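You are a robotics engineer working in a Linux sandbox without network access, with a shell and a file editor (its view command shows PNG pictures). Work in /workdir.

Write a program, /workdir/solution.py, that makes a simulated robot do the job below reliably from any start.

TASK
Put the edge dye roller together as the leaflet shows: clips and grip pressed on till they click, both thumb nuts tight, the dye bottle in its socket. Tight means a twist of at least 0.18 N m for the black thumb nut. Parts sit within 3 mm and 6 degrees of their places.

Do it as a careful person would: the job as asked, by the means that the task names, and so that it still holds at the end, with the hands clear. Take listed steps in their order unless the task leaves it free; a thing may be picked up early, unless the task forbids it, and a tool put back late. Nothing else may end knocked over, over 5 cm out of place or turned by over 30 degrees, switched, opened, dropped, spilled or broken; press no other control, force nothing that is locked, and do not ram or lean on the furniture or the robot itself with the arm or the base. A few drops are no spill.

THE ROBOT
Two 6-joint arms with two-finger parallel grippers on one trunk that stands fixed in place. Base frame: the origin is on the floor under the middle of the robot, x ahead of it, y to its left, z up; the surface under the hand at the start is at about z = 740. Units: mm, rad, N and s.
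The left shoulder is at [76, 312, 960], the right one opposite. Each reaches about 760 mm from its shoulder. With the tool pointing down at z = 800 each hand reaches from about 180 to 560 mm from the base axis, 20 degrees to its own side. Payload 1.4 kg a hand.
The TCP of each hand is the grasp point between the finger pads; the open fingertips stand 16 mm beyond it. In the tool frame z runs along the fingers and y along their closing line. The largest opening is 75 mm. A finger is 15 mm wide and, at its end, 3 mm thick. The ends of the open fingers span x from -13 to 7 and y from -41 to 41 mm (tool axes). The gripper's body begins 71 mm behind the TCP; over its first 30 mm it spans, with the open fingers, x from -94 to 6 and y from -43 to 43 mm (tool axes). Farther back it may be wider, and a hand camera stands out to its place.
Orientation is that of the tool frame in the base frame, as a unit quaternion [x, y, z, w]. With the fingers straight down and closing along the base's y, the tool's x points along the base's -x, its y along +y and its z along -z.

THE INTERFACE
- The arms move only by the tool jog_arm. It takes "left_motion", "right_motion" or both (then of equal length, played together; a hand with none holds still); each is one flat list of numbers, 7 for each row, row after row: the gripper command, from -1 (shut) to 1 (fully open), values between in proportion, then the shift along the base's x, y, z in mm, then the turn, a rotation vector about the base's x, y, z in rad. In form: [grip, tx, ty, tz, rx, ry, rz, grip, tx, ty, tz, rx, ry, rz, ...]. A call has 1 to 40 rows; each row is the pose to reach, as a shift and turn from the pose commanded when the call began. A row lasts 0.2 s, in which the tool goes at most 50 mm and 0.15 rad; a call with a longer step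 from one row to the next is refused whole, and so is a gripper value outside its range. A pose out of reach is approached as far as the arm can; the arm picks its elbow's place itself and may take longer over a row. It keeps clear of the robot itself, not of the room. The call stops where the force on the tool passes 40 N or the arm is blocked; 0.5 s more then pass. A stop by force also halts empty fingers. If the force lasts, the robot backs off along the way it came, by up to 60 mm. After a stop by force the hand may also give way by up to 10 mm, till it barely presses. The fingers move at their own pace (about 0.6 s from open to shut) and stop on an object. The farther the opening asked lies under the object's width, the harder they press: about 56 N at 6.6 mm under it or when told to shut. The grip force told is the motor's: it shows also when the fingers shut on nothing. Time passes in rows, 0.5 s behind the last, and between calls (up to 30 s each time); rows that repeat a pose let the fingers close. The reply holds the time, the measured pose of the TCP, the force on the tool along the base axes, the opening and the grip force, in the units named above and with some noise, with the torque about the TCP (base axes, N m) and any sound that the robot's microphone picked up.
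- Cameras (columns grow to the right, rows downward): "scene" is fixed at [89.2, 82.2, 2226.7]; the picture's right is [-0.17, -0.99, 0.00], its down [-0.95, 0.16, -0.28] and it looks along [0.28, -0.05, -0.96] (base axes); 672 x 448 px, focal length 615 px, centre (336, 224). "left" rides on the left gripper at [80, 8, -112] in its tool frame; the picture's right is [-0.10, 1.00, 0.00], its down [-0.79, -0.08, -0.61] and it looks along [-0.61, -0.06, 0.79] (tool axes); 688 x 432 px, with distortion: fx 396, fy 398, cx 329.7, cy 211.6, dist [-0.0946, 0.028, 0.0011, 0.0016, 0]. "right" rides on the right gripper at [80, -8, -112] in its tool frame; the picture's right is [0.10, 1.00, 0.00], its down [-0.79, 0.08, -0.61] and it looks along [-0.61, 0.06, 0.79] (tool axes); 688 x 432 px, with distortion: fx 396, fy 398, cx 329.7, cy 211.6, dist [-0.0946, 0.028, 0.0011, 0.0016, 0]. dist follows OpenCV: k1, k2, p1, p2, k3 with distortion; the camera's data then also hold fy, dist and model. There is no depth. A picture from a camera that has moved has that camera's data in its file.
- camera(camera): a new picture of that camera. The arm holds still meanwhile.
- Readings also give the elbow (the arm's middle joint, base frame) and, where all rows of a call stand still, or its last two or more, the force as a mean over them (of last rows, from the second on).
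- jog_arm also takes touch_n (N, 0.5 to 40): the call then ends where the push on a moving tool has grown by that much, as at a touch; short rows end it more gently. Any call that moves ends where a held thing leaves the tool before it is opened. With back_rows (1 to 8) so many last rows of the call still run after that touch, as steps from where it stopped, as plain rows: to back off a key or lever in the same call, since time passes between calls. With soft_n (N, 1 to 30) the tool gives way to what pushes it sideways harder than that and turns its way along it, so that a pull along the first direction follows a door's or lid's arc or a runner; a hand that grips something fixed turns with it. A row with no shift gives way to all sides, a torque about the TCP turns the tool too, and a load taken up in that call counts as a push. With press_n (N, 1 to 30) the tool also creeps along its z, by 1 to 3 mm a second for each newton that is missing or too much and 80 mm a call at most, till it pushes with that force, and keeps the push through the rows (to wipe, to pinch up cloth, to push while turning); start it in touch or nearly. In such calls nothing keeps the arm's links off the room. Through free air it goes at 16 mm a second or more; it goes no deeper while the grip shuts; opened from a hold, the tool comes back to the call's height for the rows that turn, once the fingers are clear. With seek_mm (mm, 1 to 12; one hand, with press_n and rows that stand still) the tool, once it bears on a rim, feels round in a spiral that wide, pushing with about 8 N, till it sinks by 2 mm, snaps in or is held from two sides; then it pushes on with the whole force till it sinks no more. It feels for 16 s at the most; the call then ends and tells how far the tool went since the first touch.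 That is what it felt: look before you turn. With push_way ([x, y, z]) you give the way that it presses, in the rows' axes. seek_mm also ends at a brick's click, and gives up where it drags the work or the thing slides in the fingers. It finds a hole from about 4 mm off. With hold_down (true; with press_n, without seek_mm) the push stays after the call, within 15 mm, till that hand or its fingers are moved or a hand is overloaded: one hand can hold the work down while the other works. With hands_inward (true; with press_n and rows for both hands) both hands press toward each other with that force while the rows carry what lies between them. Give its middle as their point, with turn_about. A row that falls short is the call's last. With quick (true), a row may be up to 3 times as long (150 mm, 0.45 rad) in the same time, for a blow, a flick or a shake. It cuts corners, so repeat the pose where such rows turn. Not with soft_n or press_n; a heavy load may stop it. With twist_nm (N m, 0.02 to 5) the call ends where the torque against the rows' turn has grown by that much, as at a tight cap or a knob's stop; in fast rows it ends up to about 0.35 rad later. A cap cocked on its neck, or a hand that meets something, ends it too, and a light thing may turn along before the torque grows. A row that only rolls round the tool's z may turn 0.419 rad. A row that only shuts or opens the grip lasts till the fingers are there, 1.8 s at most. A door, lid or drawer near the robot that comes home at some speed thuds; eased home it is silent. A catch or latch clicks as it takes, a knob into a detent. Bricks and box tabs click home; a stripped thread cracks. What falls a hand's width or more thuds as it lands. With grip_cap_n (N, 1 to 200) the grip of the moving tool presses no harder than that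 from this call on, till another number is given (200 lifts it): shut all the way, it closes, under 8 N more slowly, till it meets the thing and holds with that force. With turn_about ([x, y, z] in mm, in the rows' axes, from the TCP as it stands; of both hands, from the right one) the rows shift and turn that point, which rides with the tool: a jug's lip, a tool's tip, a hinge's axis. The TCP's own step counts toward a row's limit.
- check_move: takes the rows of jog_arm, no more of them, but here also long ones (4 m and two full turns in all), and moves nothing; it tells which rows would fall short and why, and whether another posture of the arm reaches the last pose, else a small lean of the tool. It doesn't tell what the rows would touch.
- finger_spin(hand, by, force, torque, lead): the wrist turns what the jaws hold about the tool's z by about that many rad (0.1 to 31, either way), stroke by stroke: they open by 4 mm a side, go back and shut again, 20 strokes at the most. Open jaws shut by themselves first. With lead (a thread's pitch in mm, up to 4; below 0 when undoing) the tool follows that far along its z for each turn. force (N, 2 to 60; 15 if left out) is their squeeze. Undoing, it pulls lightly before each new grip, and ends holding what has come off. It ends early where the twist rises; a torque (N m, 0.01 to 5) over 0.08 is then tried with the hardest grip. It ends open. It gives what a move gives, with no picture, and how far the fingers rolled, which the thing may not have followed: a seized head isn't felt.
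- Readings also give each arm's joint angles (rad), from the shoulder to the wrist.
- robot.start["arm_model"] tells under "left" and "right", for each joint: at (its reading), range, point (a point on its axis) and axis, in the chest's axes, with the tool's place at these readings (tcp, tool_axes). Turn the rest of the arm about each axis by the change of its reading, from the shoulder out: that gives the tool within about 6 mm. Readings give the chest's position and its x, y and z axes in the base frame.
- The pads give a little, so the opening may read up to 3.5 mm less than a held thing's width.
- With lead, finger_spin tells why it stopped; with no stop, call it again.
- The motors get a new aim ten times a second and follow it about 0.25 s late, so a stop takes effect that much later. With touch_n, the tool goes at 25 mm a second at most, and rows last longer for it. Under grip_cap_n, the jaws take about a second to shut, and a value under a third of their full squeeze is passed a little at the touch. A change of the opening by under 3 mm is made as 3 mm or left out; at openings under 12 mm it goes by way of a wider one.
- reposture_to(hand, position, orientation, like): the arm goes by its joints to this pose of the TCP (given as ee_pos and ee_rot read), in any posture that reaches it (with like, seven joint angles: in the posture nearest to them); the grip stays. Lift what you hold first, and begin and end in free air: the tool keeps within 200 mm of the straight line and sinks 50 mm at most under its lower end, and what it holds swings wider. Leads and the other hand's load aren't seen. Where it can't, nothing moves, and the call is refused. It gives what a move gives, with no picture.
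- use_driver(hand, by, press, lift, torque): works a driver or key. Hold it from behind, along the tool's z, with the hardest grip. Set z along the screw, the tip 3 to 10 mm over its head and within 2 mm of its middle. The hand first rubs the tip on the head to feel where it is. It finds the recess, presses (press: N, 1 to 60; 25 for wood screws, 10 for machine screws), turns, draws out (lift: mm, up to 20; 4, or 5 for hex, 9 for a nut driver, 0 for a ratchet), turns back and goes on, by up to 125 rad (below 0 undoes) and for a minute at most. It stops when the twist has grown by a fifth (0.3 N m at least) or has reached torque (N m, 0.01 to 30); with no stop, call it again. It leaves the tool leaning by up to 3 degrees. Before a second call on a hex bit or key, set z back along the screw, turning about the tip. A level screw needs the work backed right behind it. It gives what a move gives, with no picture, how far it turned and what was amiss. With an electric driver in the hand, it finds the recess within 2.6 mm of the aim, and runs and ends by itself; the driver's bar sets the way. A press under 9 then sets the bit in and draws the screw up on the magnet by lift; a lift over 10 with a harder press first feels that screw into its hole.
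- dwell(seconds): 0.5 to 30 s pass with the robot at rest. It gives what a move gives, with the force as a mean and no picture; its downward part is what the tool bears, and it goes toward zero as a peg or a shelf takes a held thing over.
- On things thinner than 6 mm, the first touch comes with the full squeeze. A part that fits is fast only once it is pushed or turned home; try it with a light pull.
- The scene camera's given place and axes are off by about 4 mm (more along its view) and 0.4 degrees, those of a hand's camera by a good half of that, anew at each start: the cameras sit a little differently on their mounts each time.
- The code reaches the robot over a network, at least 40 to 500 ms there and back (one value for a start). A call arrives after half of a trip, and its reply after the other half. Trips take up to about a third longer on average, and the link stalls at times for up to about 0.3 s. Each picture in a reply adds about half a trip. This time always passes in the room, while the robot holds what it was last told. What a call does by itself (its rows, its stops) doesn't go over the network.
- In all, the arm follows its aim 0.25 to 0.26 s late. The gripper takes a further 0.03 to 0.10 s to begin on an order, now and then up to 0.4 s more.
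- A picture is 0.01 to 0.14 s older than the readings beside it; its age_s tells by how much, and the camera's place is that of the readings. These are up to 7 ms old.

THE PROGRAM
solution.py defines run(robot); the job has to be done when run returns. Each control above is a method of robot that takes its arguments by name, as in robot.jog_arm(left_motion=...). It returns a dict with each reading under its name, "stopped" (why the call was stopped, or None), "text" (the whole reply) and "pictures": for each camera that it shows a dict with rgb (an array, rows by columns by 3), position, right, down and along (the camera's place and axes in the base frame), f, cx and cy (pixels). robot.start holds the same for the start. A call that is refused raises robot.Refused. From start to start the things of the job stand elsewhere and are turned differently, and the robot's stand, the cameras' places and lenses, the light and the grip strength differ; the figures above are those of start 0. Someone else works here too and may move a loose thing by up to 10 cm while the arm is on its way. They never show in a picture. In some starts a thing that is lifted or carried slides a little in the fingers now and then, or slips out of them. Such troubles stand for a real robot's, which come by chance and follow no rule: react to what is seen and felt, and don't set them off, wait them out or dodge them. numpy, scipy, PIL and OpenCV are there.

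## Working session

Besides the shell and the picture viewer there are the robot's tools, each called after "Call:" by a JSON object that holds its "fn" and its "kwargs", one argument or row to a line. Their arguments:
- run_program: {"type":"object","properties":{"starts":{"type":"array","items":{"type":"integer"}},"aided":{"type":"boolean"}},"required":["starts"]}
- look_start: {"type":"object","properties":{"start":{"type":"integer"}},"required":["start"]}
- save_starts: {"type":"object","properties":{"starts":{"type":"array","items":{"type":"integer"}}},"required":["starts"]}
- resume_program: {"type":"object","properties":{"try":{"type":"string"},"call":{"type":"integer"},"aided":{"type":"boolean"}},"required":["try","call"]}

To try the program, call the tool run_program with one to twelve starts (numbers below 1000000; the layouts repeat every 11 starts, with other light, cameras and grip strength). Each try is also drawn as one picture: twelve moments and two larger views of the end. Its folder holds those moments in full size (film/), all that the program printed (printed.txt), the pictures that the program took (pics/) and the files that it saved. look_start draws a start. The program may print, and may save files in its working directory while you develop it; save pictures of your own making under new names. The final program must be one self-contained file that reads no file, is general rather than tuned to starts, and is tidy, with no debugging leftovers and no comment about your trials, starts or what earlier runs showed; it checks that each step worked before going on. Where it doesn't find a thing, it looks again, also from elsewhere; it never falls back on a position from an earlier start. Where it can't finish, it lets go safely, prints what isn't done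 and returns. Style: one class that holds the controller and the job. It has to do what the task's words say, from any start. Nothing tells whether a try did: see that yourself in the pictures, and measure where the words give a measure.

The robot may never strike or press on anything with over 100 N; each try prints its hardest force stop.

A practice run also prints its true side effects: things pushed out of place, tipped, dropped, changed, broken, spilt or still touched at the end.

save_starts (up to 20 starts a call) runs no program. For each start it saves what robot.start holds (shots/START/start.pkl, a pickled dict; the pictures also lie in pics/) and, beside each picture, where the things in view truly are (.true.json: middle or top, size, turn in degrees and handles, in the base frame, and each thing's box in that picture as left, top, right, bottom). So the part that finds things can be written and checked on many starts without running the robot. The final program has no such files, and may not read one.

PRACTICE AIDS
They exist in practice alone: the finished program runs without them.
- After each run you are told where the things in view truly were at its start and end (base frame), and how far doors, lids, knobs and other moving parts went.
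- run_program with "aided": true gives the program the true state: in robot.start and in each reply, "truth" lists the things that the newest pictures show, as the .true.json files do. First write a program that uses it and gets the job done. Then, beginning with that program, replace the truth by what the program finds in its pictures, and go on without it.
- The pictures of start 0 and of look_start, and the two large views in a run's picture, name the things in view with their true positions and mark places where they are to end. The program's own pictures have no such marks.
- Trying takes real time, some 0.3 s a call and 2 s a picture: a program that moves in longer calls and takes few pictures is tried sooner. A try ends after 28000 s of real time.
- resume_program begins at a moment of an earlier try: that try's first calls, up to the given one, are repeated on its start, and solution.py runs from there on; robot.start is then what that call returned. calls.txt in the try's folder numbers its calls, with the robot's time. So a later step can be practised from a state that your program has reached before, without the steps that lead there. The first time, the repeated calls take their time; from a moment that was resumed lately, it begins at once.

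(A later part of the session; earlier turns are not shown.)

```bash
cd /workdir; sed -n 1,560p src/e_job.py
```

```text
# ---------------------------------------------------------------- the job

CRUISE = TABLE + 125
GONE, SEEN, SURE = 0.27, 0.4, 0.52
PICK_GAP, RELEASE_GAP = 6.0, 4.0
SKEWS = [frame(12 * Z, rot(rad(tilt))) @ frame(-12 * Z)
         for tilt in sorted(product(range(-21, 22, 7), (0, LEAN_STEP / 2), range(-21, 22, 7)), key=norm)]
PECKS = lattice((-8, -8, 0), (8, 8, 0), 0.5)[:, :2]
MOST_TRIM = np.repeat((5.0, rad(1)), 3)
RAKE = 70.0
FIRM_TWIST = 0.33
PATIENCE = 16


class Job:
    """Keeps an estimate of the arms and of everything on the table, and puts the roller together."""

    def __init__(self, robot):
        self.robot = robot
        self.rng = np.random.default_rng(0)
        self.things = []
        self.spread = np.diag(np.r_[FLAW_DOUBT, FLAW_DOUBT, np.zeros(6 * 20)])
        self.arms = [self.new_arm('left', 1, slice(0, FLAWS)), self.new_arm('right', -1, slice(FLAWS, 2 * FLAWS))]
        self.overview = None
        self.hints = {}
        self.heard = []
        self.halt = ''
        self.setbacks = 0

    def new_arm(self, name, side, slot):
        start = self.robot.start
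        read = frame(start[name + '_ee_pos'], Rotation.from_quat(start[name + '_ee_rot']).as_matrix())
        picture = start['pictures'][name]
        given = inv(read) @ given_camera(picture)
        gains = white_balance(picture, given_camera(picture))
        opening = start[name + '_gripper_width']
        return Record(name=name, side=side, slot=slot, shoulder=np.add(start['chest position'], (60, 300 * side, 0)),
                      read=read, aim=read, opening=opening, asked=WIDEST, force=ORIGIN, torque=ORIGIN,
                      flaws=np.zeros(FLAWS), trim=np.zeros(6), given=given, gains=[gains], load=None, width=0.0,
                      parked=False, adrift=False,
                      mount=fitted_mount(dict(picture, levels=picture['rgb'] * gains), given, opening, self.rng))

    # ------------------------------------------------------------ what is where
    # One Kalman filter holds the errors of both arms' readings and of every thing's pose.
    # The pose of a held thing is kept in the tool frame.

    def tool(self, arm):
        """Where the hand truly is."""
        return nudged(arm.read, flaw_basis(arm.shoulder, arm.read) @ arm.flaws)

    def pose_of(self, thing):
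        return thing.pose if thing.arm is None else self.tool(thing.arm) @ thing.pose

    def known(self, sort):
        return [thing for thing in self.things if thing.sort is sort]

    def loose(self, sort):
        return [thing for thing in self.known(sort) if thing.seat is None]

    @property
    def base(self):
        return self.known(BASE)[0]

    def standing(self, *but):
        """The things that no hand holds, as placed shapes."""
        return [(t.sort.form, t.pose) for t in self.things if t.arm is None and not any(t is b for b in but)]

    def add(self, sort, pose, own_doubt, on=None):
        first = min(set(range(2 * FLAWS, len(self.spread), 6)) - {t.slot.start for t in self.things})
        thing = Record(sort=sort, pose=pose, slot=slice(first, first + 6), arm=None, seat=None, finished=False,
                       agreement=0.0)
        self.things.append(thing)
        self.tie(thing, self.riding(pose, on), own_doubt)
        return thing

    def forget(self, thing):
        self.things = [t for t in self.things if t is not thing]
        self.tie(thing, self.riding(thing.pose, None), 0)

    def riding(self, pose, on):
        """How the error of a pose follows from the state, where it rides on a thing or an arm."""
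        rows = np.zeros((6, len(self.spread)))
        if any(on is arm for arm in self.arms):
            rows[:, on.slot] = lever(pose[:3, 3] - self.tool(on)[:3, 3]) @ flaw_basis(on.shoulder, on.read)
        elif on is not None:
            rows[:, on.slot] = lever(pose[:3, 3] - on.pose[:3, 3])
        return rows

    def tie(self, thing, rows, own_doubt):
        shared = rows @ self.spread
        self.spread[thing.slot], self.spread[:, thing.slot] = shared, shared.T
        self.spread[thing.slot, thing.slot] = shared @ rows.T + own_doubt

    def loosen(self, thing, more_doubt):
        self.spread[thing.slot, thing.slot] += more_doubt

    def relative(self, arm, thing):
        """How the error of a thing's pose, as the arm's camera would see it, follows from the state."""
        if thing.arm is arm:
            rows = self.riding(None, None)
            rows[:, thing.slot] = in_axes(self.tool(arm))
            return rows
        return self.riding(thing.pose, thing) - self.riding(thing.pose, arm)

    def fuse(self, view, thing, fit):
        rows = self.relative(view.arm, thing)
        prior = rows @ self.spread @ rows.T
        ray = unit(fit.pose[:3, 3] - self.camera_of(view.arm)[:3, 3])
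        floor = doubt(0.15, 0.15, 12 / thing.sort.radius + 0.05, 12 / thing.sort.radius + 0.05)
        floor[:3, :3] += max(0.5, 25 / thing.sort.radius) ** 2 * np.outer(ray, ray)
        soften = inv(np.eye(6) + fit.information @ floor)
        pull = soften @ (inv(prior) + fit.information) @ gap(fit.pose, self.pose_of(thing))
        gain = self.spread @ rows.T @ inv(np.eye(6) + soften @ fit.information @ prior)
        change = gain @ pull
        self.spread -= gain @ soften @ fit.information @ rows @ self.spread
        self.spread = (self.spread + self.spread.T) / 2
        for arm in self.arms:
            arm.flaws = arm.flaws + change[arm.slot]
        for each in self.things:
            twist, axis = change[each.slot], each.pose[:3, :3] @ each.sort.axis * each.sort.round
            each.pose = nudged(each.pose, np.r_[twist[:3], twist[3:] - axis * (axis @ twist[3:])])

    def absorb(self, reply):
        for arm in self.arms:
            read = frame(reply[arm.name + '_ee_pos'], Rotation.from_quat(reply[arm.name + '_ee_rot']).as_matrix())
            moved = distance(read, arm.read)
            keep = np.r_[np.ones(FLAWS - 6), [np.exp(-moved / 150 - min(moved / 15, 0.15))] * 6]
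            arm.flaws = arm.flaws * keep
            self.spread[arm.slot] *= keep[:, None]
            self.spread[:, arm.slot] *= keep
            self.spread[arm.slot, arm.slot] += np.diag(FLAW_DOUBT * (1 - keep ** 2))
            arm.read, arm.opening = read, reply[arm.name + '_gripper_width']
            arm.force, arm.torque = (np.array(reply[arm.name + key]) for key in ('_wrist_force', '_ft_torque'))

    # ------------------------------------------------------------ moving
    # Goals are true poses; arm.aim is the present command, and arm.trim what commands have been found to lack.
    # An arm is adrift after a command out of its reach: what it aims for then has to be found from where it settles.

    def room(self, arm, poses):
        """How much room the arm has left to its limits, with the hand truly at these poses."""
        shift = arm.flaws[10:13] - mid_flaws(*arm.shoulder)[1][:3] @ arm.flaws[:10]
        return inverse(arm.shoulder + shift, poses, arm.flaws[:6])[1]

    def command_for(self, arm, goal, push=ORIGIN, sway=0.0):
        """The command that brings the hand to a true pose and makes it push (N) and twist (N mm) there.

        sway: how far to lean on each joint besides, as a multiple of what its friction takes up."""
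        read = nudged(goal, -flaw_basis(arm.shoulder, goal) @ arm.flaws)
        wrench = np.r_[push, ORIGIN][:6]
        if arm.load:
            weight = Z * arm.load.sort.weight
            wrench += np.r_[weight, np.cross(goal[:3, :3] @ carry(arm.load.pose, arm.load.sort.middle), weight)]
        q = inverse(arm.shoulder, read)[0]
        give = jacobian(arm.shoulder, q).T @ wrench / 1000 / STIFFNESS + DRAG * sway
        return nudged(read, gap(forward(arm.shoulder, q + give), forward(arm.shoulder, q)) + arm.trim)

    def send(self, arm, commands, **options):
        """Plays commands, one a row; tells whether the arm went all the way."""
        rows = []
        for command in commands:
            before = rows[-1] if rows else arm.aim
            count = int(distance(command, before) / 44) + 1
            rows += [nudged(before, gap(command, before) * (k + 1) / count) for k in range(count)]
        arm.parked = False
        for first in range(0, len(rows), 40):
            motion = [float(v) for row in rows[first:first + 40]
                      for v in (2 * arm.asked / WIDEST - 1, *gap(row, arm.aim))]
            reply = self.robot.jog_arm(**{arm.name + '_motion': motion}, **options)
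            self.absorb(reply)
            self.heard.append(str(reply.get('heard')))
            self.halt = str(reply['stopped'] or '')
            stopped = self.halt or 'out of reach' in reply['text']
            arm.aim = arm.read if stopped else rows[:first + 40][-1]
            arm.adrift = not self.halt if stopped else arm.adrift
            self.check_grip(arm)
            if stopped:
                return False
        return True

    def check_grip(self, arm):
        """Notices by the fingers' opening that a held part has slipped out or round."""
        if arm.load and abs(arm.opening - arm.width) > np.clip(arm.width / 2, 0.5, 3):
            if arm.opening < 0.5:
                self.lose(arm.load, 'has slipped out')
            arm.width = arm.opening
            raise RuntimeError(f'the {arm.load.sort.name} has slipped in the fingers')

    def planned(self, arm):
        """The true pose that the present command aims for."""
        here = self.tool(arm)
        return nudged(here, gap(arm.aim, self.command_for(arm, here)))

    def rock_through(self, arm, *stations):
        """Goes by stations of (pose, push, rows), rocking the joints so that their friction doesn't bend the way."""
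        path = [arm.aim]
        for pose, push, rows in stations:
            start, end = path[-1], self.command_for(arm, pose, push)
            path += [nudged(start, gap(end, start) * (k + 1) / rows) for k in range(rows)]
        path = path[1:] + [end] * 3
        rock = gap(self.command_for(arm, pose, push, 1.3), end)
        return self.send(arm, [nudged(command, rock * (-1) ** (left + 1) * min(1, left / 3))
                               for command, left in zip(path, reversed(range(len(path))))])

    def creep(self, arm, goal, pace=3.0, push=ORIGIN):
        """Goes slowly and straight to a pose, at pace mm a row."""
        rows = int(distance(arm.aim, self.command_for(arm, goal, push)) / pace) + 1
        return self.rock_through(arm, (goal, push, int(np.clip(rows, 2, 36))))

    def rise(self, arm, height):
        self.creep(arm, within_reach(arm.shoulder, shifted(self.tool(arm), height * Z)), pace=5)

    def settle(self, arm, goal, within=1.0):
        """Goes straight to a pose in free air, and corrects till it is there."""
        for _ in range(2 + arm.adrift):
            command = self.command_for(arm, goal)
            lead = line_to(arm.aim, command, 12) if distance(arm.aim, command) > 6 else []
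            shake = [self.command_for(arm, goal, sway=sway) for sway in (1.8, -1.5, 1.2, -0.9, 0.6, 0)]
            if not self.send(arm, lead + shake):
                break
            off = gap(self.tool(arm), goal)
            if arm.adrift:
                arm.aim, arm.adrift = nudged(arm.aim, off), False
                continue
            arm.trim = np.clip(arm.trim - off * (0.7 if norm(off[:3]) > 2.5 else 0.45), -MOST_TRIM, MOST_TRIM)
            if norm(off * (1, 1, 0.5, 50, 50, 50)) < within:
                break

    def bulk(self, arm):
        """Points on the hand and what it holds, in the tool frame."""
        if arm.load:
            return np.r_[skin(arm.opening), carry(arm.load.pose, arm.load.sort.form.rows[::3, 0])]
        return np.r_[skin(arm.opening), skin(arm.asked)]

    def raised(self, arm, pose):
        """The pose, lifted clear of what stands below it and brought within reach."""
        points = carry(pose, self.bulk(arm))
        lack = (height_at(self.maps()[-1], points) - points[:, 2]).max()
        return within_reach(arm.shoulder, shifted(pose, Z * max(lack, 0)))

    def travel(self, arm, goal):
        """Goes up as far as needed, across and down to a pose, with the other arm out of the way."""
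        for other in self.arms:
            if other is not arm and not other.parked and not self.is_home(arm, goal):
                self.park(other)
        for _ in range(3):
            start = self.planned(arm)
            q0, q1 = inverse(arm.shoulder, np.array([start, goal]))[0]
            ends = [forward(arm.shoulder, q0 + (q1 - q0) * s) for s in np.linspace(0, 1, 9)]
            length = sum(map(distance, ends, ends[1:]))
            across = np.array([forward(arm.shoulder, q0 + (q1 - q0) * s) for s in np.r_[0, eased(length, 38)]])
            points = self.bulk(arm) @ across[:, :3, :3].transpose(0, 2, 1) + across[:, None, :3, 3]
            ground = height_at(self.maps()[-1], points) + (14 if length > 60 else 0)
            if norm((goal - start)[:2, 3]) > 130:
                ground = np.maximum(ground, CRUISE)
            lack = (ground - points[..., 2]).max(axis=1)
            level = (across[:, 2, 3] + lack)[lack > 0].max(initial=0)
            across[:, 2, 3] = np.maximum(across[:, 2, 3], level)
            path = list(across[1:])
            if level > start[2, 3] + 1:
                path = line_to(start, across[0], 30) + path
            if level > goal[2, 3] + 1:
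                path += line_to(across[-1], goal, 24)
            commands = [within_reach(arm.shoulder, self.command_for(arm, pose)) for pose in path]
            if self.send(arm, commands) or distance(arm.read, commands[-1]) < 20:
                return
            self.rise(arm, 40)
        raise RuntimeError(f'the {arm.name} arm is blocked')

    def home(self, arm):
        return frame(arm.shoulder + (120, 330 * arm.side, 70), aimed(70 * arm.side, 15, 0))

    def is_home(self, arm, pose):
        return distance(pose, self.home(arm)) < 1

    def park(self, arm):
        if not arm.parked:
            self.travel(arm, self.home(arm))
            arm.parked = True

    def maps(self, *but):
        return height_maps(self.standing(*but))

    def open_to(self, arm, opening, commands=(), **options):
        """Opens or shuts the fingers, and then plays commands."""
        arm.asked = float(np.clip(opening, 0, WIDEST))
        return self.send(arm, [arm.aim, *commands], **options)

    # ------------------------------------------------------------ seeing

    def camera_of(self, arm):
        return self.tool(arm) @ arm.mount

    def snap(self, arm):
        picture = self.robot.camera(camera=arm.name)['pictures'][arm.name]
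        arm.read = given_camera(picture) @ inv(arm.given)
        if len(arm.gains) < 7 and picture['along'][2] < -0.6:
            arm.gains.append(white_balance(picture, self.camera_of(arm)))
        return Record(arm=arm, picture=dict(picture, levels=picture['rgb'] * np.median(arm.gains, axis=0).astype('f')))

    def around(self, arm, but=None):
< truncated lines 303-308 >
...iew.arm, thing)
        spread = rows @ self.spread @ rows.T + rows[:, thing.slot] @ more_doubt @ rows[:, thing.slot].T
        return align(view.picture, self.camera_of(view.arm), form or thing.sort.form, self.pose_of(thing), spread,
                     self.around(view.arm, thing), self.rng, seed)

    def measure(self, view, thing, seed=None, form=None):
        """Corrects the estimate by a thing's edges; gives how well they agree, 0 if it is out of sight."""
        fit = self.fit_of(view, thing, np.zeros((6, 6)), seed, form)
        thing.agreement = fit.agreement if fit else 0.0
        if thing.agreement > (GONE if thing.arm else SEEN):
            self.fuse(view, thing, fit)
        return thing.agreement

    def search_wider(self, view, thing, more_doubt):
        """Takes a fit that lies farther off than expected, if it is better by the more the farther it lies."""
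        fit = self.fit_of(view, thing, more_doubt)
        if fit and fit.agreement > thing.agreement + 0.04 + min(norm(gap(fit.pose, self.pose_of(thing))[:3]), 8) / 100:
            thing.agreement = fit.agreement
            if fit.agreement > SEEN:
                self.loosen(thing, more_doubt)
                self.fuse(view, thing, fit)

    def look(self, arm, *wanted, but=None):
        """Takes a picture, and measures the wanted things after the largest others in it."""
        view = self.snap(arm)
        camera, marks = self.camera_of(arm), []
        for thing in self.things:
            if thing.arm is None and not any(thing is w for w in (but, *wanted)):
                pixels, depth = project(view.picture, camera, carry(thing.pose, thing.sort.form.corners))
                size = in_frame(view.picture, pixels, depth).mean() * thing.sort.radius / max(depth.mean(), 100)
                if size > 0.08 and depth.mean() < 420:
                    marks.append((size, thing))
        for thing in [t for _, t in sorted(marks, key=lambda m: -m[0])[:3]] + list(wanted):
            self.measure(view, thing)
        return view

    def viewpoints(self, spot, away, side, screens):
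        """Free places from which an empty hand sees a spot, at least so far away, as (cost, arm, pose)."""
        heights, points = self.maps()[-1], skin(WIDEST)
        patch = spot + lattice((-12, -12, 0), (12, 12, 0), 12)
        for arm, pitch, roll in product(self.arms, (-15, 0, 12, 24, 36), (-70, -35, 0, 35, 70)):
            R = aimed(heading(spot - arm.shoulder), pitch, roll)
            ray = R @ unit((-0.5, 0, 0.86))
            for back in () if arm.load else range(away, away + 160, 15):
                pose = frame(spot - ray * back - R @ arm.mount[:3, 3], R)
                placed = carry(pose, points)
                if (placed[:, 2] > np.maximum(height_at(heights, placed) + 12, self.lowest_safe())).all():
                    hidden = (first_hits(screens, spot - ray * back, patch)[0] < 1 - 20 / back).mean()
                    if self.room(arm, pose) > 0.06:
                        yield (back / 60 + abs(ray[2] + 0.8) * 12 + abs(roll - 45 * side) / 25 + 8 * hidden
                               + 1.5 * arm.parked + norm(spot - arm.shoulder) / 100), arm, pose
                        break

    def go_and_look(self, spot, *wanted, away=230, side=0, but=None):
        """Looks at a spot, in a new direction each time that side is another number; None if it can't be seen."""
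        choices = list(self.viewpoints(spot, away, side, self.standing(but, *wanted)))
        if not choices:
            return None
        _, arm, pose = min(choices, key=lambda choice: choice[0])
        arm.asked = WIDEST
        self.travel(arm, pose)
        return self.look(arm, *wanted, but=but)

    def lowest_safe(self):
        """How low a hand may go over ground that has not been looked at."""
        return TABLE + 55 if self.known(BOTTLE) and all(map(self.known, FIXTURES)) else CRUISE

    def floor_at(self, point):
        for thing in self.things:
            if thing.sort in FIXTURES:
                slab = thing.sort.form.solids[0].corners.max(axis=0)
                if (np.abs(carry(inv(thing.pose), point)[:2]) < slab[:2]).all():
                    return TABLE + slab[2]
        return TABLE

    def scenery(self, sort):
        """The placed shapes that a part of a sort cannot be, and those that it may lie on."""
        ground = [t for t in self.things if t.sort in FIXTURES and sort not in FIXTURES]
        return self.standing(*ground), [(t.sort.form, t.pose) for t in ground]

    def recognise(self, view, sort, spot, reach, hints=()):
        """The best fit of a part that is not known yet within reach of a spot, lying flat or else askew."""
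        arm, picture, fixture = view.arm, view.picture, sort in FIXTURES
        camera, others, (hiding, ground) = self.camera_of(arm), self.around(arm), self.scenery(sort)
        found = scan(picture, camera, sort, stances(sort, 6 if fixture else 15), spot[:2] - reach, spot[:2] + reach,
                     hand_items(self.tool(arm), arm.opening) + hiding, ground)
        explained = traced(picture, camera, hiding + ground, 3)

        def credit(pose):
            """Less than 1 where a part would be largely hidden, borrow others' edges or pass through them."""
            item = (sort.laden, pose)
            u, v = outline(picture, camera, *item, others + [item]).pixels.round().astype(int).T
            own = (~explained[v, u]).sum() / (len(outline(picture, camera, *item, [item], -1000).pixels) + 1)
            return min(1.0, 0.4 + own) * (1 - 4 * overlap(*item, hiding + ground))

        def tried(pose, own_doubt):
            rows = self.riding(pose, arm)
            fit = align(picture, camera, sort.laden, pose, own_doubt + rows @ self.spread @ rows.T, others, self.rng, pose)
            if not fit or not self.in_range(carry(fit.pose, sort.middle)) or any(
                    norm(carry(fit.pose, sort.middle) - carry(t.pose, sort.middle)) < 0.7 * sort.radius
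                    for t in self.known(sort)):
                return []
            score = fit.agreement * (1 if fixture else credit(fit.pose))
            return [Record(fit=fit, guess=pose, own_doubt=own_doubt, score=score)]

        flat = []
        for _, pose in distinct(found, sort, 3 if fixture else 7 + reach // 20, sort.radius / 2, 25):
            ray = carry(pose, sort.middle) - camera[:3, 3]
            floor = self.floor_at(carry(pose, sort.middle) + ray * 9 / ray[2])
            flat += tried(shifted(pose, ray * (floor - TABLE) / ray[2]), doubt(6, 0.4, 0.3, 7))
        flat.sort(key=lambda f: -f.fit.agreement)
        heights = self.maps()[-1]
        askew = [f for each in flat[:0 if fixture else 3 + reach // 40]
                 if height_at(heights, carry(each.fit.pose, sort.form.corners)).max() > TABLE + MARGINS[-1] + 2
                 for f in tried(each.fit.pose, doubt(5, 5, 9, 5)) if lowest(sort.form, f.fit.pose) > TABLE - 6]
        hinted = [f for pose in hints for f in tried(pose, doubt(3, 0.9, 1.5, 3))]
        return max(hinted + flat + askew, key=lambda f: f.score - 0.06 * (f.own_doubt[2, 2] > 1), default=None)

    def adopt(self, view, sort, found):
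        thing = self.add(sort, found.guess, found.own_doubt + doubt(30, 0, 0, 10))
        self.measure(view, thing, found.fit.pose, sort.laden)
        return thing

    def leads(self, sort):
        """Places where the scene camera shows something like that part, which no known thing accounts for."""
        if self.overview is None:
            for arm in self.arms:
                self.park(arm)
            picture = self.robot.camera(camera='scene')['pictures']['scene']
            self.overview = dict(picture, levels=picture['rgb'] * white_balance(picture, given_camera(picture)))
        turns = stances(sort, 6 if sort in FIXTURES else 15 if sort.radius > 30 else 45)
        found = scan(self.overview, given_camera(self.overview), sort, turns, *WORK_AREA, *self.scenery(sort))
        spots = [carry(pose, sort.middle) for _, pose in distinct(found, sort, 12, max(30, sort.radius * 0.7))]
        return [spot for spot in spots if self.in_range(spot)][:6]

    def in_range(self, spot):
        return WORK_AREA[0, 0] - 20 < spot[0] and min(norm(spot - arm.shoulder) for arm in self.arms) < 755

    def places_to_look(self, sort, hints):
        for pose in hints:
            yield carry(pose, sort.middle), 50, 0
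        for pose in hints[-1:]:
            yield carry(pose, sort.middle), 130, 1
            self.overview = None
        for spot in self.leads(sort):
            yield spot, 45, (self.setbacks + 1) % 3 - 1
        for spot in lattice((310, -600, TABLE), (710, 600, TABLE), 200):
            yield spot, 130, -1

    def find(self, sort):
        """Looks for one more thing of a sort: where it was last, where the scene camera shows its like, everywhere."""
        hints = self.hints.get(sort.name, ())
        least = SEEN + 0.1 * (sort in (CHEEK, PLATE))
        for spot, reach, side in self.places_to_look(sort, hints):
            view = self.in_range(spot) and self.go_and_look(spot, away=int(200 + (sort.radius + reach) / 2), side=side)
            found = view and self.recognise(view, sort, spot, reach, hints)
            if not found or found.score < least:
                continue
            thing = self.adopt(view, sort, found)
            for rider, place in sort.riders:
                self.add(rider, thing.pose @ frame(place), doubt(1.0, 0.4, 0.6, 0.8), thing)
            if sort in FIXTURES and found.score > SURE:
                return
            spot = carry(thing.pose, sort.middle)
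            view = self.go_and_look(spot, thing, away=int(190 + sort.radius / 2), side=side - 1 if side > -1 else 1)
            if sort in FIXTURES or thing.agreement > max(least + 0.03, found.score - 0.15, 0.95 - found.score):
                return
            self.forget(thing)
            found = view and self.recognise(view, sort, spot, 35)
            if found and found.score > (SEEN + 0.05 if norm(misplacement(sort, found.fit.pose, thing.pose)[:3]) < 5
                                        else SURE + 2 * (least - SEEN)):
                self.adopt(view, sort, found)
                return
        self.overview = None
        raise RuntimeError(f'no {sort.name} can be found')

    # ------------------------------------------------------------ planning

    def grasp_costs(self, sort, grasps, poses, maps, finger_gap, steepest, run_up=ORIGIN):
        """What it costs to hold a part, by pose, arm, grasp and spin of the part."""
        turned = np.array(poses)[:, None] @ sort.spins
        local = np.array([g.pose for g in grasps])
        own, widths, spots = (np.array(v) for v in zip(*[(g.cost, g.pinch.width, g.spot) for g in grasps]))
        up = turned[..., 2, :3]
        n, s, g = np.nonzero((np.abs(up @ local[:, :3, 1].T) < np.sin(rad(steepest)))
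                             & (up @ local[:, :3, 2].T < -0.2) & np.isfinite(own))
        tools = turned[n, s] @ local[g]
        before = tools.copy()
        before[:, :3, 3] += run_up
        above = before.copy()
        above[:, 2, 3] += 25
        room = np.array([np.min([self.room(arm, p) for p in (tools, before, above)], axis=0) for arm in self.arms])
        free = np.zeros(len(tools))
        for width in set(widths):
            k = np.flatnonzero((widths[g] == width) & (room.max(axis=0) > 0.03))
            points = np.r_[skin(min(width + 2 * finger_gap, WIDEST)), skin(width)[:2 * len(FINGER_SKIN):2]]
            free[k] = clearance(maps, tools[k], points)
            if abs(run_up[1]) > 1:
                free[k] = np.minimum(free[k], clearance(maps, before[k], points))
        overhang = np.einsum('kij,kj->ki', turned[n, s, :3, :3], sort.middle - spots[g])
        twist = sort.weight * (np.cross(overhang, Z) * tools[:, :3, 1]).sum(axis=1)
        cost = (own[g] + np.interp(free, (0, *MARGINS), (np.inf, 5, 1.6, 0.4, 0)) + (twist / 25) ** 2
                + 2 * (1 + tools[:, 2, 2]) + 4 * tools[:, 2, 1] ** 2
                + np.where(room > 0.03, 40 * np.maximum(0.25 - room, 0) ** 2 + 0.03 / np.maximum(room, 0.03), np.inf))
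        table = np.full((len(turned), 2, len(grasps), len(sort.spins)), np.inf, np.float32)
        table[n, :, g, s] = np.nan_to_num(cost.T, nan=np.inf, posinf=np.inf)
        return table

    def best_spins(self, *how):
        table = self.grasp_costs(*how)
        return table.min(axis=3), table.argmin(axis=3)

    def free_spots(self, thing, maps):
        """A few places on the bare table, with room around them, to set a part down."""
        room = cv2.distanceTransform((maps[0] < TABLE + 2).astype(np.uint8), cv2.DIST_L2, 3)
        spots = lattice((290, -520, TABLE), (560, 520, TABLE), 15)
        wide = height_at(room, spots) - thing.sort.radius
        in_the_way = np.exp(-((spots[:, 1] - self.base.pose[1, 3]) / 130) ** 2) * (thing.sort is BOTTLE)
        worth = np.minimum(wide, 65) - np.abs(spots[:, 1]) / 25 - np.abs(spots[:, 0] - 380) / 8 - 40 * in_the_way
        chosen = []
        for k in np.argsort(-worth):
            if wide[k] > 25 and len(chosen) < 4 and all(norm(spots[k] - other) > 130 for other in chosen):
                chosen.append(spots[k])
        return chosen

    def first_grasps(self, thing, grasps, maps):
        """What it costs to take a part up, by arm and grasp; with the part's spin and the hand's skew for each.

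        A small part that can hardly be reached is pinched askew, to bring it nearer."""
        sort = thing.sort
        if thing.arm:
            cost = np.full((2, len(grasps)), np.inf)
            cost[int(thing.arm is self.arms[1]), -1] = 0
            return cost, np.zeros(cost.shape, int), np.zeros(cost.shape, int)
        tables = [self.best_spins(sort, grasps, [thing.pose], maps, PICK_GAP, 22 if sort.radius < 45 else 37)]
        for skew in SKEWS[1:] if sort.radius < 60 else ():
            extra = 3 + np.square(np.degrees(norm(rotvec(skew))) / 9)
            if min(costs.min() for costs, _ in tables) < extra + 5:
                break
            askew = [Record(pose=g.pose @ skew, pinch=g.pinch, spot=g.spot,
                            cost=g.cost + extra if g.pinch.cost < 1 else np.inf) for g in grasps]
            tables.append(self.best_spins(sort, askew, [thing.pose], maps, PICK_GAP + 1, 32))
        costs, spins = (np.concatenate(both) for both in zip(*tables))
        costs = costs + self.rng.uniform(0, 1.5 * self.setbacks, costs.shape)
        best = costs.argmin(axis=0)
        return costs.min(axis=0), np.take_along_axis(spins, best[None], 0)[0], best

    def plan(self, thing, seat, aside=False, without=None):
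        """The first move on the cheapest way of a part to its seat, by way of the table where it must be.

        aside: the first move has to end on the table; without: a thing to think away."""
        sort, maps = thing.sort, self.maps(thing, without)
        grasps = grasps_of(sort)
```

```bash
cd /workdir; sed -n 300,310p src/e_job.py; echo ......; sed -n 556,880p src/e_job.py
```

```text
        return Record(arm=arm, picture=dict(picture, levels=picture['rgb'] * np.median(arm.gains, axis=0).astype('f')))

    def around(self, arm, but=None):
        """Everything but one thing that can show in the arm's camera, as placed shapes."""
        return hand_items(self.tool(arm), arm.opening) + [
            (t.sort.form, self.pose_of(t)) for t in self.things if t is not but]

    def fit_of(self, view, thing, more_doubt, seed=None, form=None):
        rows = self.relative(view.arm, thing)
        spread = rows @ self.spread @ rows.T + rows[:, thing.slot] @ more_doubt @ rows[:, thing.slot].T
        return align(view.picture, self.camera_of(view.arm), form or thing.sort.form, self.pose_of(thing), spread,
......
        """The first move on the cheapest way of a part to its seat, by way of the table where it must be.

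        aside: the first move has to end on the table; without: a thing to think away."""
        sort, maps = thing.sort, self.maps(thing, without)
        grasps = grasps_of(sort)
        if thing.arm:
            grasps = grasps + [Record(pose=inv(thing.pose), pinch=Record(width=thing.arm.width), spot=sort.middle, cost=0)]
        start, spin, skew = self.first_grasps(thing, grasps, maps)
        goals = [shifted(self.seat_pose(sort, seat), sort.drop * Z)]
        (fit,), (end_spin,) = self.best_spins(sort, grasps, goals, maps, RELEASE_GAP, 46, -sort.way * (sort.entry + 6))
        total = np.where((skew > 0) | aside, np.inf, start + fit)
        a, g = np.unravel_index(total.argmin(), total.shape)
        goal, cost = goals[0] @ sort.spins[end_spin[a, g]], total[a, g]
        spots = self.free_spots(thing, maps) if cost > 14 else ()
        if len(spots):
            goals = [resting(sort, R, spot) for spot in spots for R in stances(sort, 30, fallen=False)]
            take, spins = self.best_spins(sort, grasps, goals, maps, PICK_GAP, 8)
            leans = round(360 / LEAN_STEP)
            tips = (0, -1, 1, -2, 2) if sort in LOOSE or sort is GRIP else (0,)
            index = np.arange(len(grasps))
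            like = np.array([np.where(index < len(sort.grasps), index // leans * leans + (index + k) % leans, index)
                             for k in tips])
            put = take[:, :, like] + 0.7 * np.square(tips)[:, None]
            to_go = fit
            for _ in range(3):
                onward = put.min(axis=2) + 10 + np.minimum((take + to_go).min(axis=(1, 2)), 1000)[:, None, None]
                to_go = np.minimum(fit, onward.min(axis=0))
            if (start + onward).min() < min(cost, np.inf if aside else 1000):
                n, a, g = np.unravel_index((start + onward).argmin(), onward.shape)
                other = like[put[n, a, :, g].argmin(), g]
                goal = goals[n] @ sort.spins[spins[n, a, other]] @ grasps[other].pose @ inv(grasps[g].pose)
                goal, cost, seat = shifted(goal, Z * (TABLE - lowest(sort.form, goal))), (start + onward).min(), None
        if not np.isfinite(cost):
            return None
        return Record(thing=thing, arm=self.arms[a], grasp=grasps[g], spin=sort.spins[spin[a, g]],
                      skew=SKEWS[skew[a, g]], goal=goal, end_spin=sort.spins[end_spin[a, g]], seat=seat, cost=cost)

    def hosts(self, sort, seat):
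        """The fitted parts that are to take a part."""
        return [t for t in self.known(sort.host) if t.seat is not None and (len(sort.seats) == 1 or t.seat == seat)]

    def seat_pose(self, sort, seat):
        """Where a part is to go, given how far ahead or back the parts that take it have come to sit."""
        offsets = [misplacement(host.sort, host.pose, self.base.pose @ host.sort.seats[host.seat])[:3]
                   @ self.base.pose[:3, 0] for host in self.hosts(sort, seat)]
        return self.base.pose @ shifted(sort.seats[seat], X * np.mean(offsets or 0))

    def off_seat(self, thing, seat):
        """The twist from a part's seat to where it is."""
        return misplacement(thing.sort, self.pose_of(thing), self.seat_pose(thing.sort, seat))

    def before_seat(self, thing, seat):
        """How far a part is before a seat, and its shift to the side of the way in, in the base's axes."""
        off = self.off_seat(thing, seat)[:3] @ self.base.pose[:3, :3]
        height = -off @ thing.sort.way
        return height, off + height * thing.sort.way

    def is_at(self, thing, seat, within):
        height, aside = self.before_seat(thing, seat)
        return norm(aside) < 6 and -5 < height < within

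    def way_in(self, sort):
        return self.base.pose[:3, :3] @ sort.way

    # ------------------------------------------------------------ taking and letting go

    def stand_off(self, arm, pose, back=45):
        """Goes to where the camera overlooks what a hand at that pose would reach."""
        self.travel(arm, self.raised(arm, shifted(pose, 10 * Z - back * pose[:3, 2])))

    def over(self, thing, tool):
        """The tool pose, moved up along its pads till the fingertips clear a part."""
        top = carry(thing.pose, thing.sort.form.corners)[:, 2].max()
        height = np.clip(top - carry(tool, FINGER_SKIN)[:, 2].min() + 5, 8, 45)
        return shifted(tool, height * unit(Z - tool[2, 1] * tool[:3, 1]))

    def lose(self, thing, why):
        """Gives a part up as missing, and keeps the poses where it most likely is."""
        sort, hints = thing.sort, [self.pose_of(thing)]
        if thing.arm:
            thing.arm.load = None
            places = [thing.origin] + [self.seat_pose(sort, seat) for seat in range(len(sort.seats))]
            hints = ([pose for pose in places if norm((pose - hints[0])[:2, 3]) < 30]
                     + [resting(sort, hints[0][:3, :3], np.r_[carry(hints[0], sort.middle)[:2], TABLE])])
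        self.hints[sort.name] = hints
        self.forget(thing)
        raise RuntimeError(f'the {sort.name} {why}')

    def expect(self, arm, thing, least):
        """Measures a standing part, searching wider if need be; gives it up if it isn't there."""
        view = self.look(arm, thing)
        if thing.agreement < SURE:
            self.search_wider(view, thing, doubt(4, 1.5, 1.5, 4))
        if thing.agreement < least:
            self.lose(thing, 'is not where it was')

    def opening_round(self, thing, tool, width, least):
        """How far to open the fingers round a width of a part: well clear of it, where there is room."""
        maps = self.maps(thing)
        openings = [min(width + 2 * each, WIDEST) for each in (12, 9, least)]
        return next((each for each in openings if clearance(maps, tool[None], skin(each))[0] > 2), openings[-1])

    def close_in(self, arm, thing, grasp, width):
        """Brings the open fingers to a pose, given in a standing part's frame, round a width of it."""
        arm.asked = WIDEST
        self.stand_off(arm, self.over(thing, thing.pose @ grasp))
        self.loosen(thing, doubt(1.5, 0.3, 0.5, 1.5) * (thing.seat is None))
        self.expect(arm, thing, SEEN)
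        arm.asked = self.opening_round(thing, thing.pose @ grasp, width, PICK_GAP)
        self.travel(arm, self.over(thing, thing.pose @ grasp))
        self.settle(arm, self.over(thing, thing.pose @ grasp), within=1.5)
        self.expect(arm, thing, GONE)
        self.creep(arm, thing.pose @ grasp)
        for _ in range(3):
            self.look(arm, thing)
            if norm(gap(self.tool(arm), thing.pose @ grasp) * (1, 1, 1, 40, 40, 40)) < 1.7:
                break
            self.settle(arm, thing.pose @ grasp)

    def slide_doubt(self, thing, slide, twist):
        """The covariance of a held part's pose after it may have slid in the pads, mostly the way it is loaded."""
        carried = lever(thing.pose[:3, 3] - (0, 0, 9))
        spread = np.diag(np.r_[0.3 * slide, 0.2 + slide / 20, 0.3 * slide,
                               rad((0.3 + twist / 12, twist, 0.3 + twist / 12))] ** 2)
        ways = np.array([Z, self.way_in(thing.sort)]) @ self.tool(thing.arm)[:3, :3] * (slide, 0, slide)
        spread[:3, :3] += ways.T @ ways / 2
        return carried @ spread @ carried.T

    def take_hold(self, arm, thing, pinch):
        """Shuts the fingers, which squares the part to the pads as far as the opening shows it."""
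        pose, thing.origin = inv(self.tool(arm)) @ thing.pose, thing.pose
        point, axis = carry(pose, pinch.point), pose[:3, :3] @ pinch.axis
        squaring = rotvec(swing(axis, Y * np.sign(axis[1])))
        self.open_to(arm, 0)
        if not max(pinch.width - 4.5, 0.5) < arm.opening < pinch.width + 2 + 16 * norm(squaring):
            self.lose(thing, 'was missed')
        unsure = squaring * (0.5 if arm.opening > pinch.width + 0.3 else 0.1)
        R = rot(squaring - unsure) @ pose[:3, :3]
        thing.pose, thing.arm, thing.best = frame(point * (1, 0, 1) - R @ pinch.point, R), arm, 0.0
        arm.load, arm.width = thing, arm.opening
        unsure = lever(-R @ pinch.point) @ np.r_[ORIGIN, unsure]
        shift = 0.5 + thing.sort.radius / 40 + norm(unsure[3:]) * 8
        self.tie(thing, self.riding(None, None), self.slide_doubt(thing, 0.5, 2.0) + np.outer(unsure, unsure)
                 + np.diag(np.square([shift, 0.3, shift, *rad([0.5] * 3)])))

    def check_hold(self, thing, *wanted, slide=1.0):
        """Measures a held part, and what lies beyond it; searches wider if it shows worse than it did."""
        self.loosen(thing, self.slide_doubt(thing, slide, 1.5 * slide))
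        view = self.look(thing.arm, thing, *wanted)
        if thing.agreement < max(SEEN, thing.best - 0.1):
            self.search_wider(view, thing, self.slide_doubt(thing, 5, 12))
        thing.best = max(thing.best - 0.04, thing.agreement)

    def draw_out(self, thing):
        """Takes a held part straight out of the seat that it is at, or else straight up."""
        sort = thing.sort
        at_seat = any(self.is_at(thing, seat, sort.entry + 4) for seat in range(len(sort.seats)))
        self.creep(thing.arm, shifted(self.tool(thing.arm), 22 * (-self.way_in(sort) if at_seat else Z)))

    def grip(self, move):
        thing, pinch = move.thing, move.grasp.pinch
        thing.pose = thing.pose @ move.spin
        self.close_in(move.arm, thing, move.grasp.pose @ move.skew, pinch.width + 6 * norm(rotvec(move.skew)))
        self.take_hold(move.arm, thing, pinch)

    def pick(self, move):
        self.grip(move)
        self.draw_out(move.thing)
        self.check_hold(move.thing)

    def unload(self, thing):
        """Counts a held part as standing where it is."""
        arm = thing.arm
        rows = self.riding(self.pose_of(thing), arm) + self.relative(arm, thing)
        thing.pose, thing.arm, arm.load = self.pose_of(thing), None, None
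        self.tie(thing, rows, doubt(0.8, 0.8, 1.2, 1.2))

    def let_go(self, arm, thing):
        """Takes the push off, opens the fingers and draws them away from a part."""
        if thing.arm:
            self.unload(thing)
        tool = self.tool(arm)
        if arm.asked == 0:
            self.send(arm, line_to(arm.aim, self.command_for(arm, tool), 15))
            self.open_to(arm, self.opening_round(thing, tool, arm.opening + 1, RELEASE_GAP))
        self.creep(arm, within_reach(arm.shoulder, self.over(thing, tool)))
        self.stand_off(arm, self.planned(arm), 35)
        self.open_to(arm, WIDEST)

    def touch_down(self, thing):
        """Lowers a held part till it bears on something, and leaves it there to be found anew."""
        arm = thing.arm
        for _ in range(30):
            before = self.tool(arm)[2, 3]
            self.creep(arm, shifted(self.planned(arm), -6 * Z), pace=2)
            if self.tool(arm)[2, 3] - self.planned(arm)[2, 3] > 3.5 and before - self.tool(arm)[2, 3] < 3:
                break
        self.let_go(arm, thing)
        self.hints[thing.sort.name] = [thing.pose]
        self.forget(thing)

    def set_down(self, thing, goal):
        arm = thing.arm
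        self.travel(arm, self.raised(arm, shifted(goal @ inv(thing.pose), 20 * Z)))
        self.check_hold(thing, slide=2)
        self.settle(arm, self.raised(arm, goal @ inv(thing.pose)), within=2)
        self.touch_down(thing)

    def put_aside(self, thing):
        """Brings a part, held or not, to a free place on the table."""
        if thing.arm:
            self.draw_out(thing)
            self.check_hold(thing, slide=3)
        move = self.plan(thing, 0, aside=True)
        if not thing.arm:
            if move is None:
                raise RuntimeError(f'the {thing.sort.name} cannot be reached')
            self.pick(move)
        self.set_down(thing, move.goal if move else thing.origin)

    def best_hook(self, thing, arm):
        """Where the shut fingers can get behind a part, and the pull from there; None if there is no such place."""
        middle, points, others = carry(thing.pose, thing.sort.middle), skin(0), self.maps(thing)
        azimuth, floor = heading(middle - arm.shoulder), lowest(thing.sort.form, thing.pose)
        hooks = []
        for veer in (0, -30, 30, -60, 60):
            way = turn(Z, azimuth + veer) @ -X
            passage = np.array([shifted(thing.pose, way * RAKE * s + 4 * Z) for s in (0.4, 0.7, 1)])
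            if not clearance(others, passage, thing.sort.form.rows[:, 0]).all():
                continue
            for pitch, roll, behind in product(range(10, 66, 5), range(-90, 91, 45), range(6, 70, 3)):
                R = aimed(azimuth, pitch, roll)
                tip = middle - way * behind - R @ (-2, 0, FINGERTIP)
                pose = frame(np.r_[tip[:2], floor + 4.2 - (FINGER_SKIN * (1, 0, 1) @ R[2]).min() + 2 * abs(R[2, 1])], R)
                hooks.append((pose, way * RAKE, abs(veer) / 30 + behind / 10 + self.rng.uniform(0, self.setbacks / 2)))
        if not hooks:
            return None
        poses, pulls, costs = (np.array(each) for each in zip(*hooks))
        stations = [poses + np.pad(pulls[..., None] * s, ((0, 0), (0, 1), (3, 0))) for s in (0, 0.5, 1)]
        free = np.min([clearance(maps, each, points) for maps, each in zip((self.maps(), others, others), stations)], 0)
        room = np.min([self.room(arm, each) for each in stations], axis=0)
        costs = np.where((free > 1) & (room > 0.03), costs + 4 / np.maximum(free, 1) + 0.1 / np.abs(room), np.inf)
        return (poses[costs.argmin()], pulls[costs.argmin()]) if np.isfinite(costs.min()) else None

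    def rake(self, thing):
        """Draws a part that no hand can take a little nearer, and leaves it to be found anew."""
        arm = min(self.arms, key=lambda each: norm(thing.pose[:3, 3] - each.shoulder))
        hook = self.best_hook(thing, arm)
        if hook is None:
            self.lose(thing, 'cannot be brought to its place')
        pose, pull = inv(thing.pose) @ hook[0], hook[1]
        self.note('rake', thing, 0, arm.name, hook[0][:3, 2].round(2), hook[0][:3, 1].round(2), pull.round())
        arm.asked = WIDEST
        self.stand_off(arm, shifted(thing.pose @ pose, 25 * Z), 60)
        self.expect(arm, thing, SEEN)
        self.open_to(arm, 0)
        self.travel(arm, self.raised(arm, thing.pose @ pose))
        self.look(arm, thing)
        self.settle(arm, self.raised(arm, thing.pose @ pose))
        self.creep(arm, thing.pose @ pose)
        self.settle(arm, thing.pose @ pose, within=2)
        self.creep(arm, shifted(thing.pose @ pose, pull), pace=4)
        self.creep(arm, within_reach(arm.shoulder, shifted(thing.pose @ pose, 0.9 * pull + 40 * Z)), pace=5)
        self.hints[thing.sort.name] = [shifted(thing.pose, 0.9 * pull)]
        self.forget(thing)

    def back_off(self):
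        """Frees the empty hands after a mishap, and lifts them clear."""
        for arm in self.arms:
            if not arm.load and not arm.parked:
                if arm.asked < arm.opening - 0.5:
                    self.open_to(arm, arm.opening + 2 * PICK_GAP)
                self.rise(arm, 35)

    # ------------------------------------------------------------ fitting
    # The cameras bring a part to within a millimetre or two of its way in; the rest is done by touch.

    def entering(self, move, height, aside=ORIGIN, twist=0.0):
        """The tool pose that holds a part at some height before its seat."""
        sort = move.thing.sort
        return (self.seat_pose(sort, move.seat) @ frame(aside - height * sort.way, turn(sort.way, twist))
                @ move.end_spin @ inv(move.thing.pose))

    def check_aim(self, move, slide):
        self.check_hold(move.thing, self.base, *self.hosts(move.thing.sort, move.seat), slide=slide)

    def line_up(self, move):
        """Brings a held part just before its way in, keeping farther off while it is well to the side."""
        thing, arm, maps = move.thing, move.arm, self.maps()
        self.check_aim(move, slide=2)
        for attempt in range(5):
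            home = shifted(self.entering(move, thing.sort.stop + thing.sort.drop), 2.5 * Z)
            if self.room(arm, home) < -0.02 or not clearance(maps, home[None], skin(arm.opening))[0]:
                raise RuntimeError(f'the {thing.sort.name} lies badly in the fingers')
            far = norm(self.before_seat(thing, move.seat)[1]) > 5
            self.settle(arm, self.entering(move, thing.sort.entry + (14 if far else 6)), within=1.1)
            self.check_aim(move, slide=0.3)
            error = norm(np.r_[self.before_seat(thing, move.seat)[1], self.off_seat(thing, move.seat)[3:] * 40])
            if not far and error < max(1.5, attempt):
                self.note('lined up', thing, move.seat, attempt)
                return
        raise RuntimeError(f'the {thing.sort.name} cannot be lined up')

    def lower(self, move, aside):
        """Lets a part in by short steps till it bears on something; gives the height at which it does."""
        height = self.before_seat(move.thing, move.seat)[0]
        for _ in range(8):
            push = 0.4 * self.way_in(move.thing.sort) * (height < move.thing.sort.entry - 2)
            self.creep(move.arm, self.entering(move, height - 5, aside), pace=1.5, push=push)
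            before, height = height, self.before_seat(move.thing, move.seat)[0]
            self.note('lower', move.thing, move.seat)
            if height > before - 1.5 or height < -5:
                break
        return height

    def peck(self, move, level, aim, twist, force):
        """Lifts a part off the rim that it rests on, shifts it, bears down again and twists it to and fro."""
        way, aside = self.way_in(move.thing.sort), self.before_seat(move.thing, move.seat)[1]
        self.rock_through(move.arm, (self.entering(move, level + 1.5, aside), ORIGIN, 3),
                          (self.entering(move, level + 1.5, aim), ORIGIN, 3),
                          (self.entering(move, level, aim), 0.4 * way, 3),
                          *[(self.entering(move, level - 0.5, aim, twist * k), force * way, 4)
                            for k in ((0, 1, -1, 0) if twist else (0,))])
        self.note('peck', move.thing, move.seat, aim.round(1), float(force))
```

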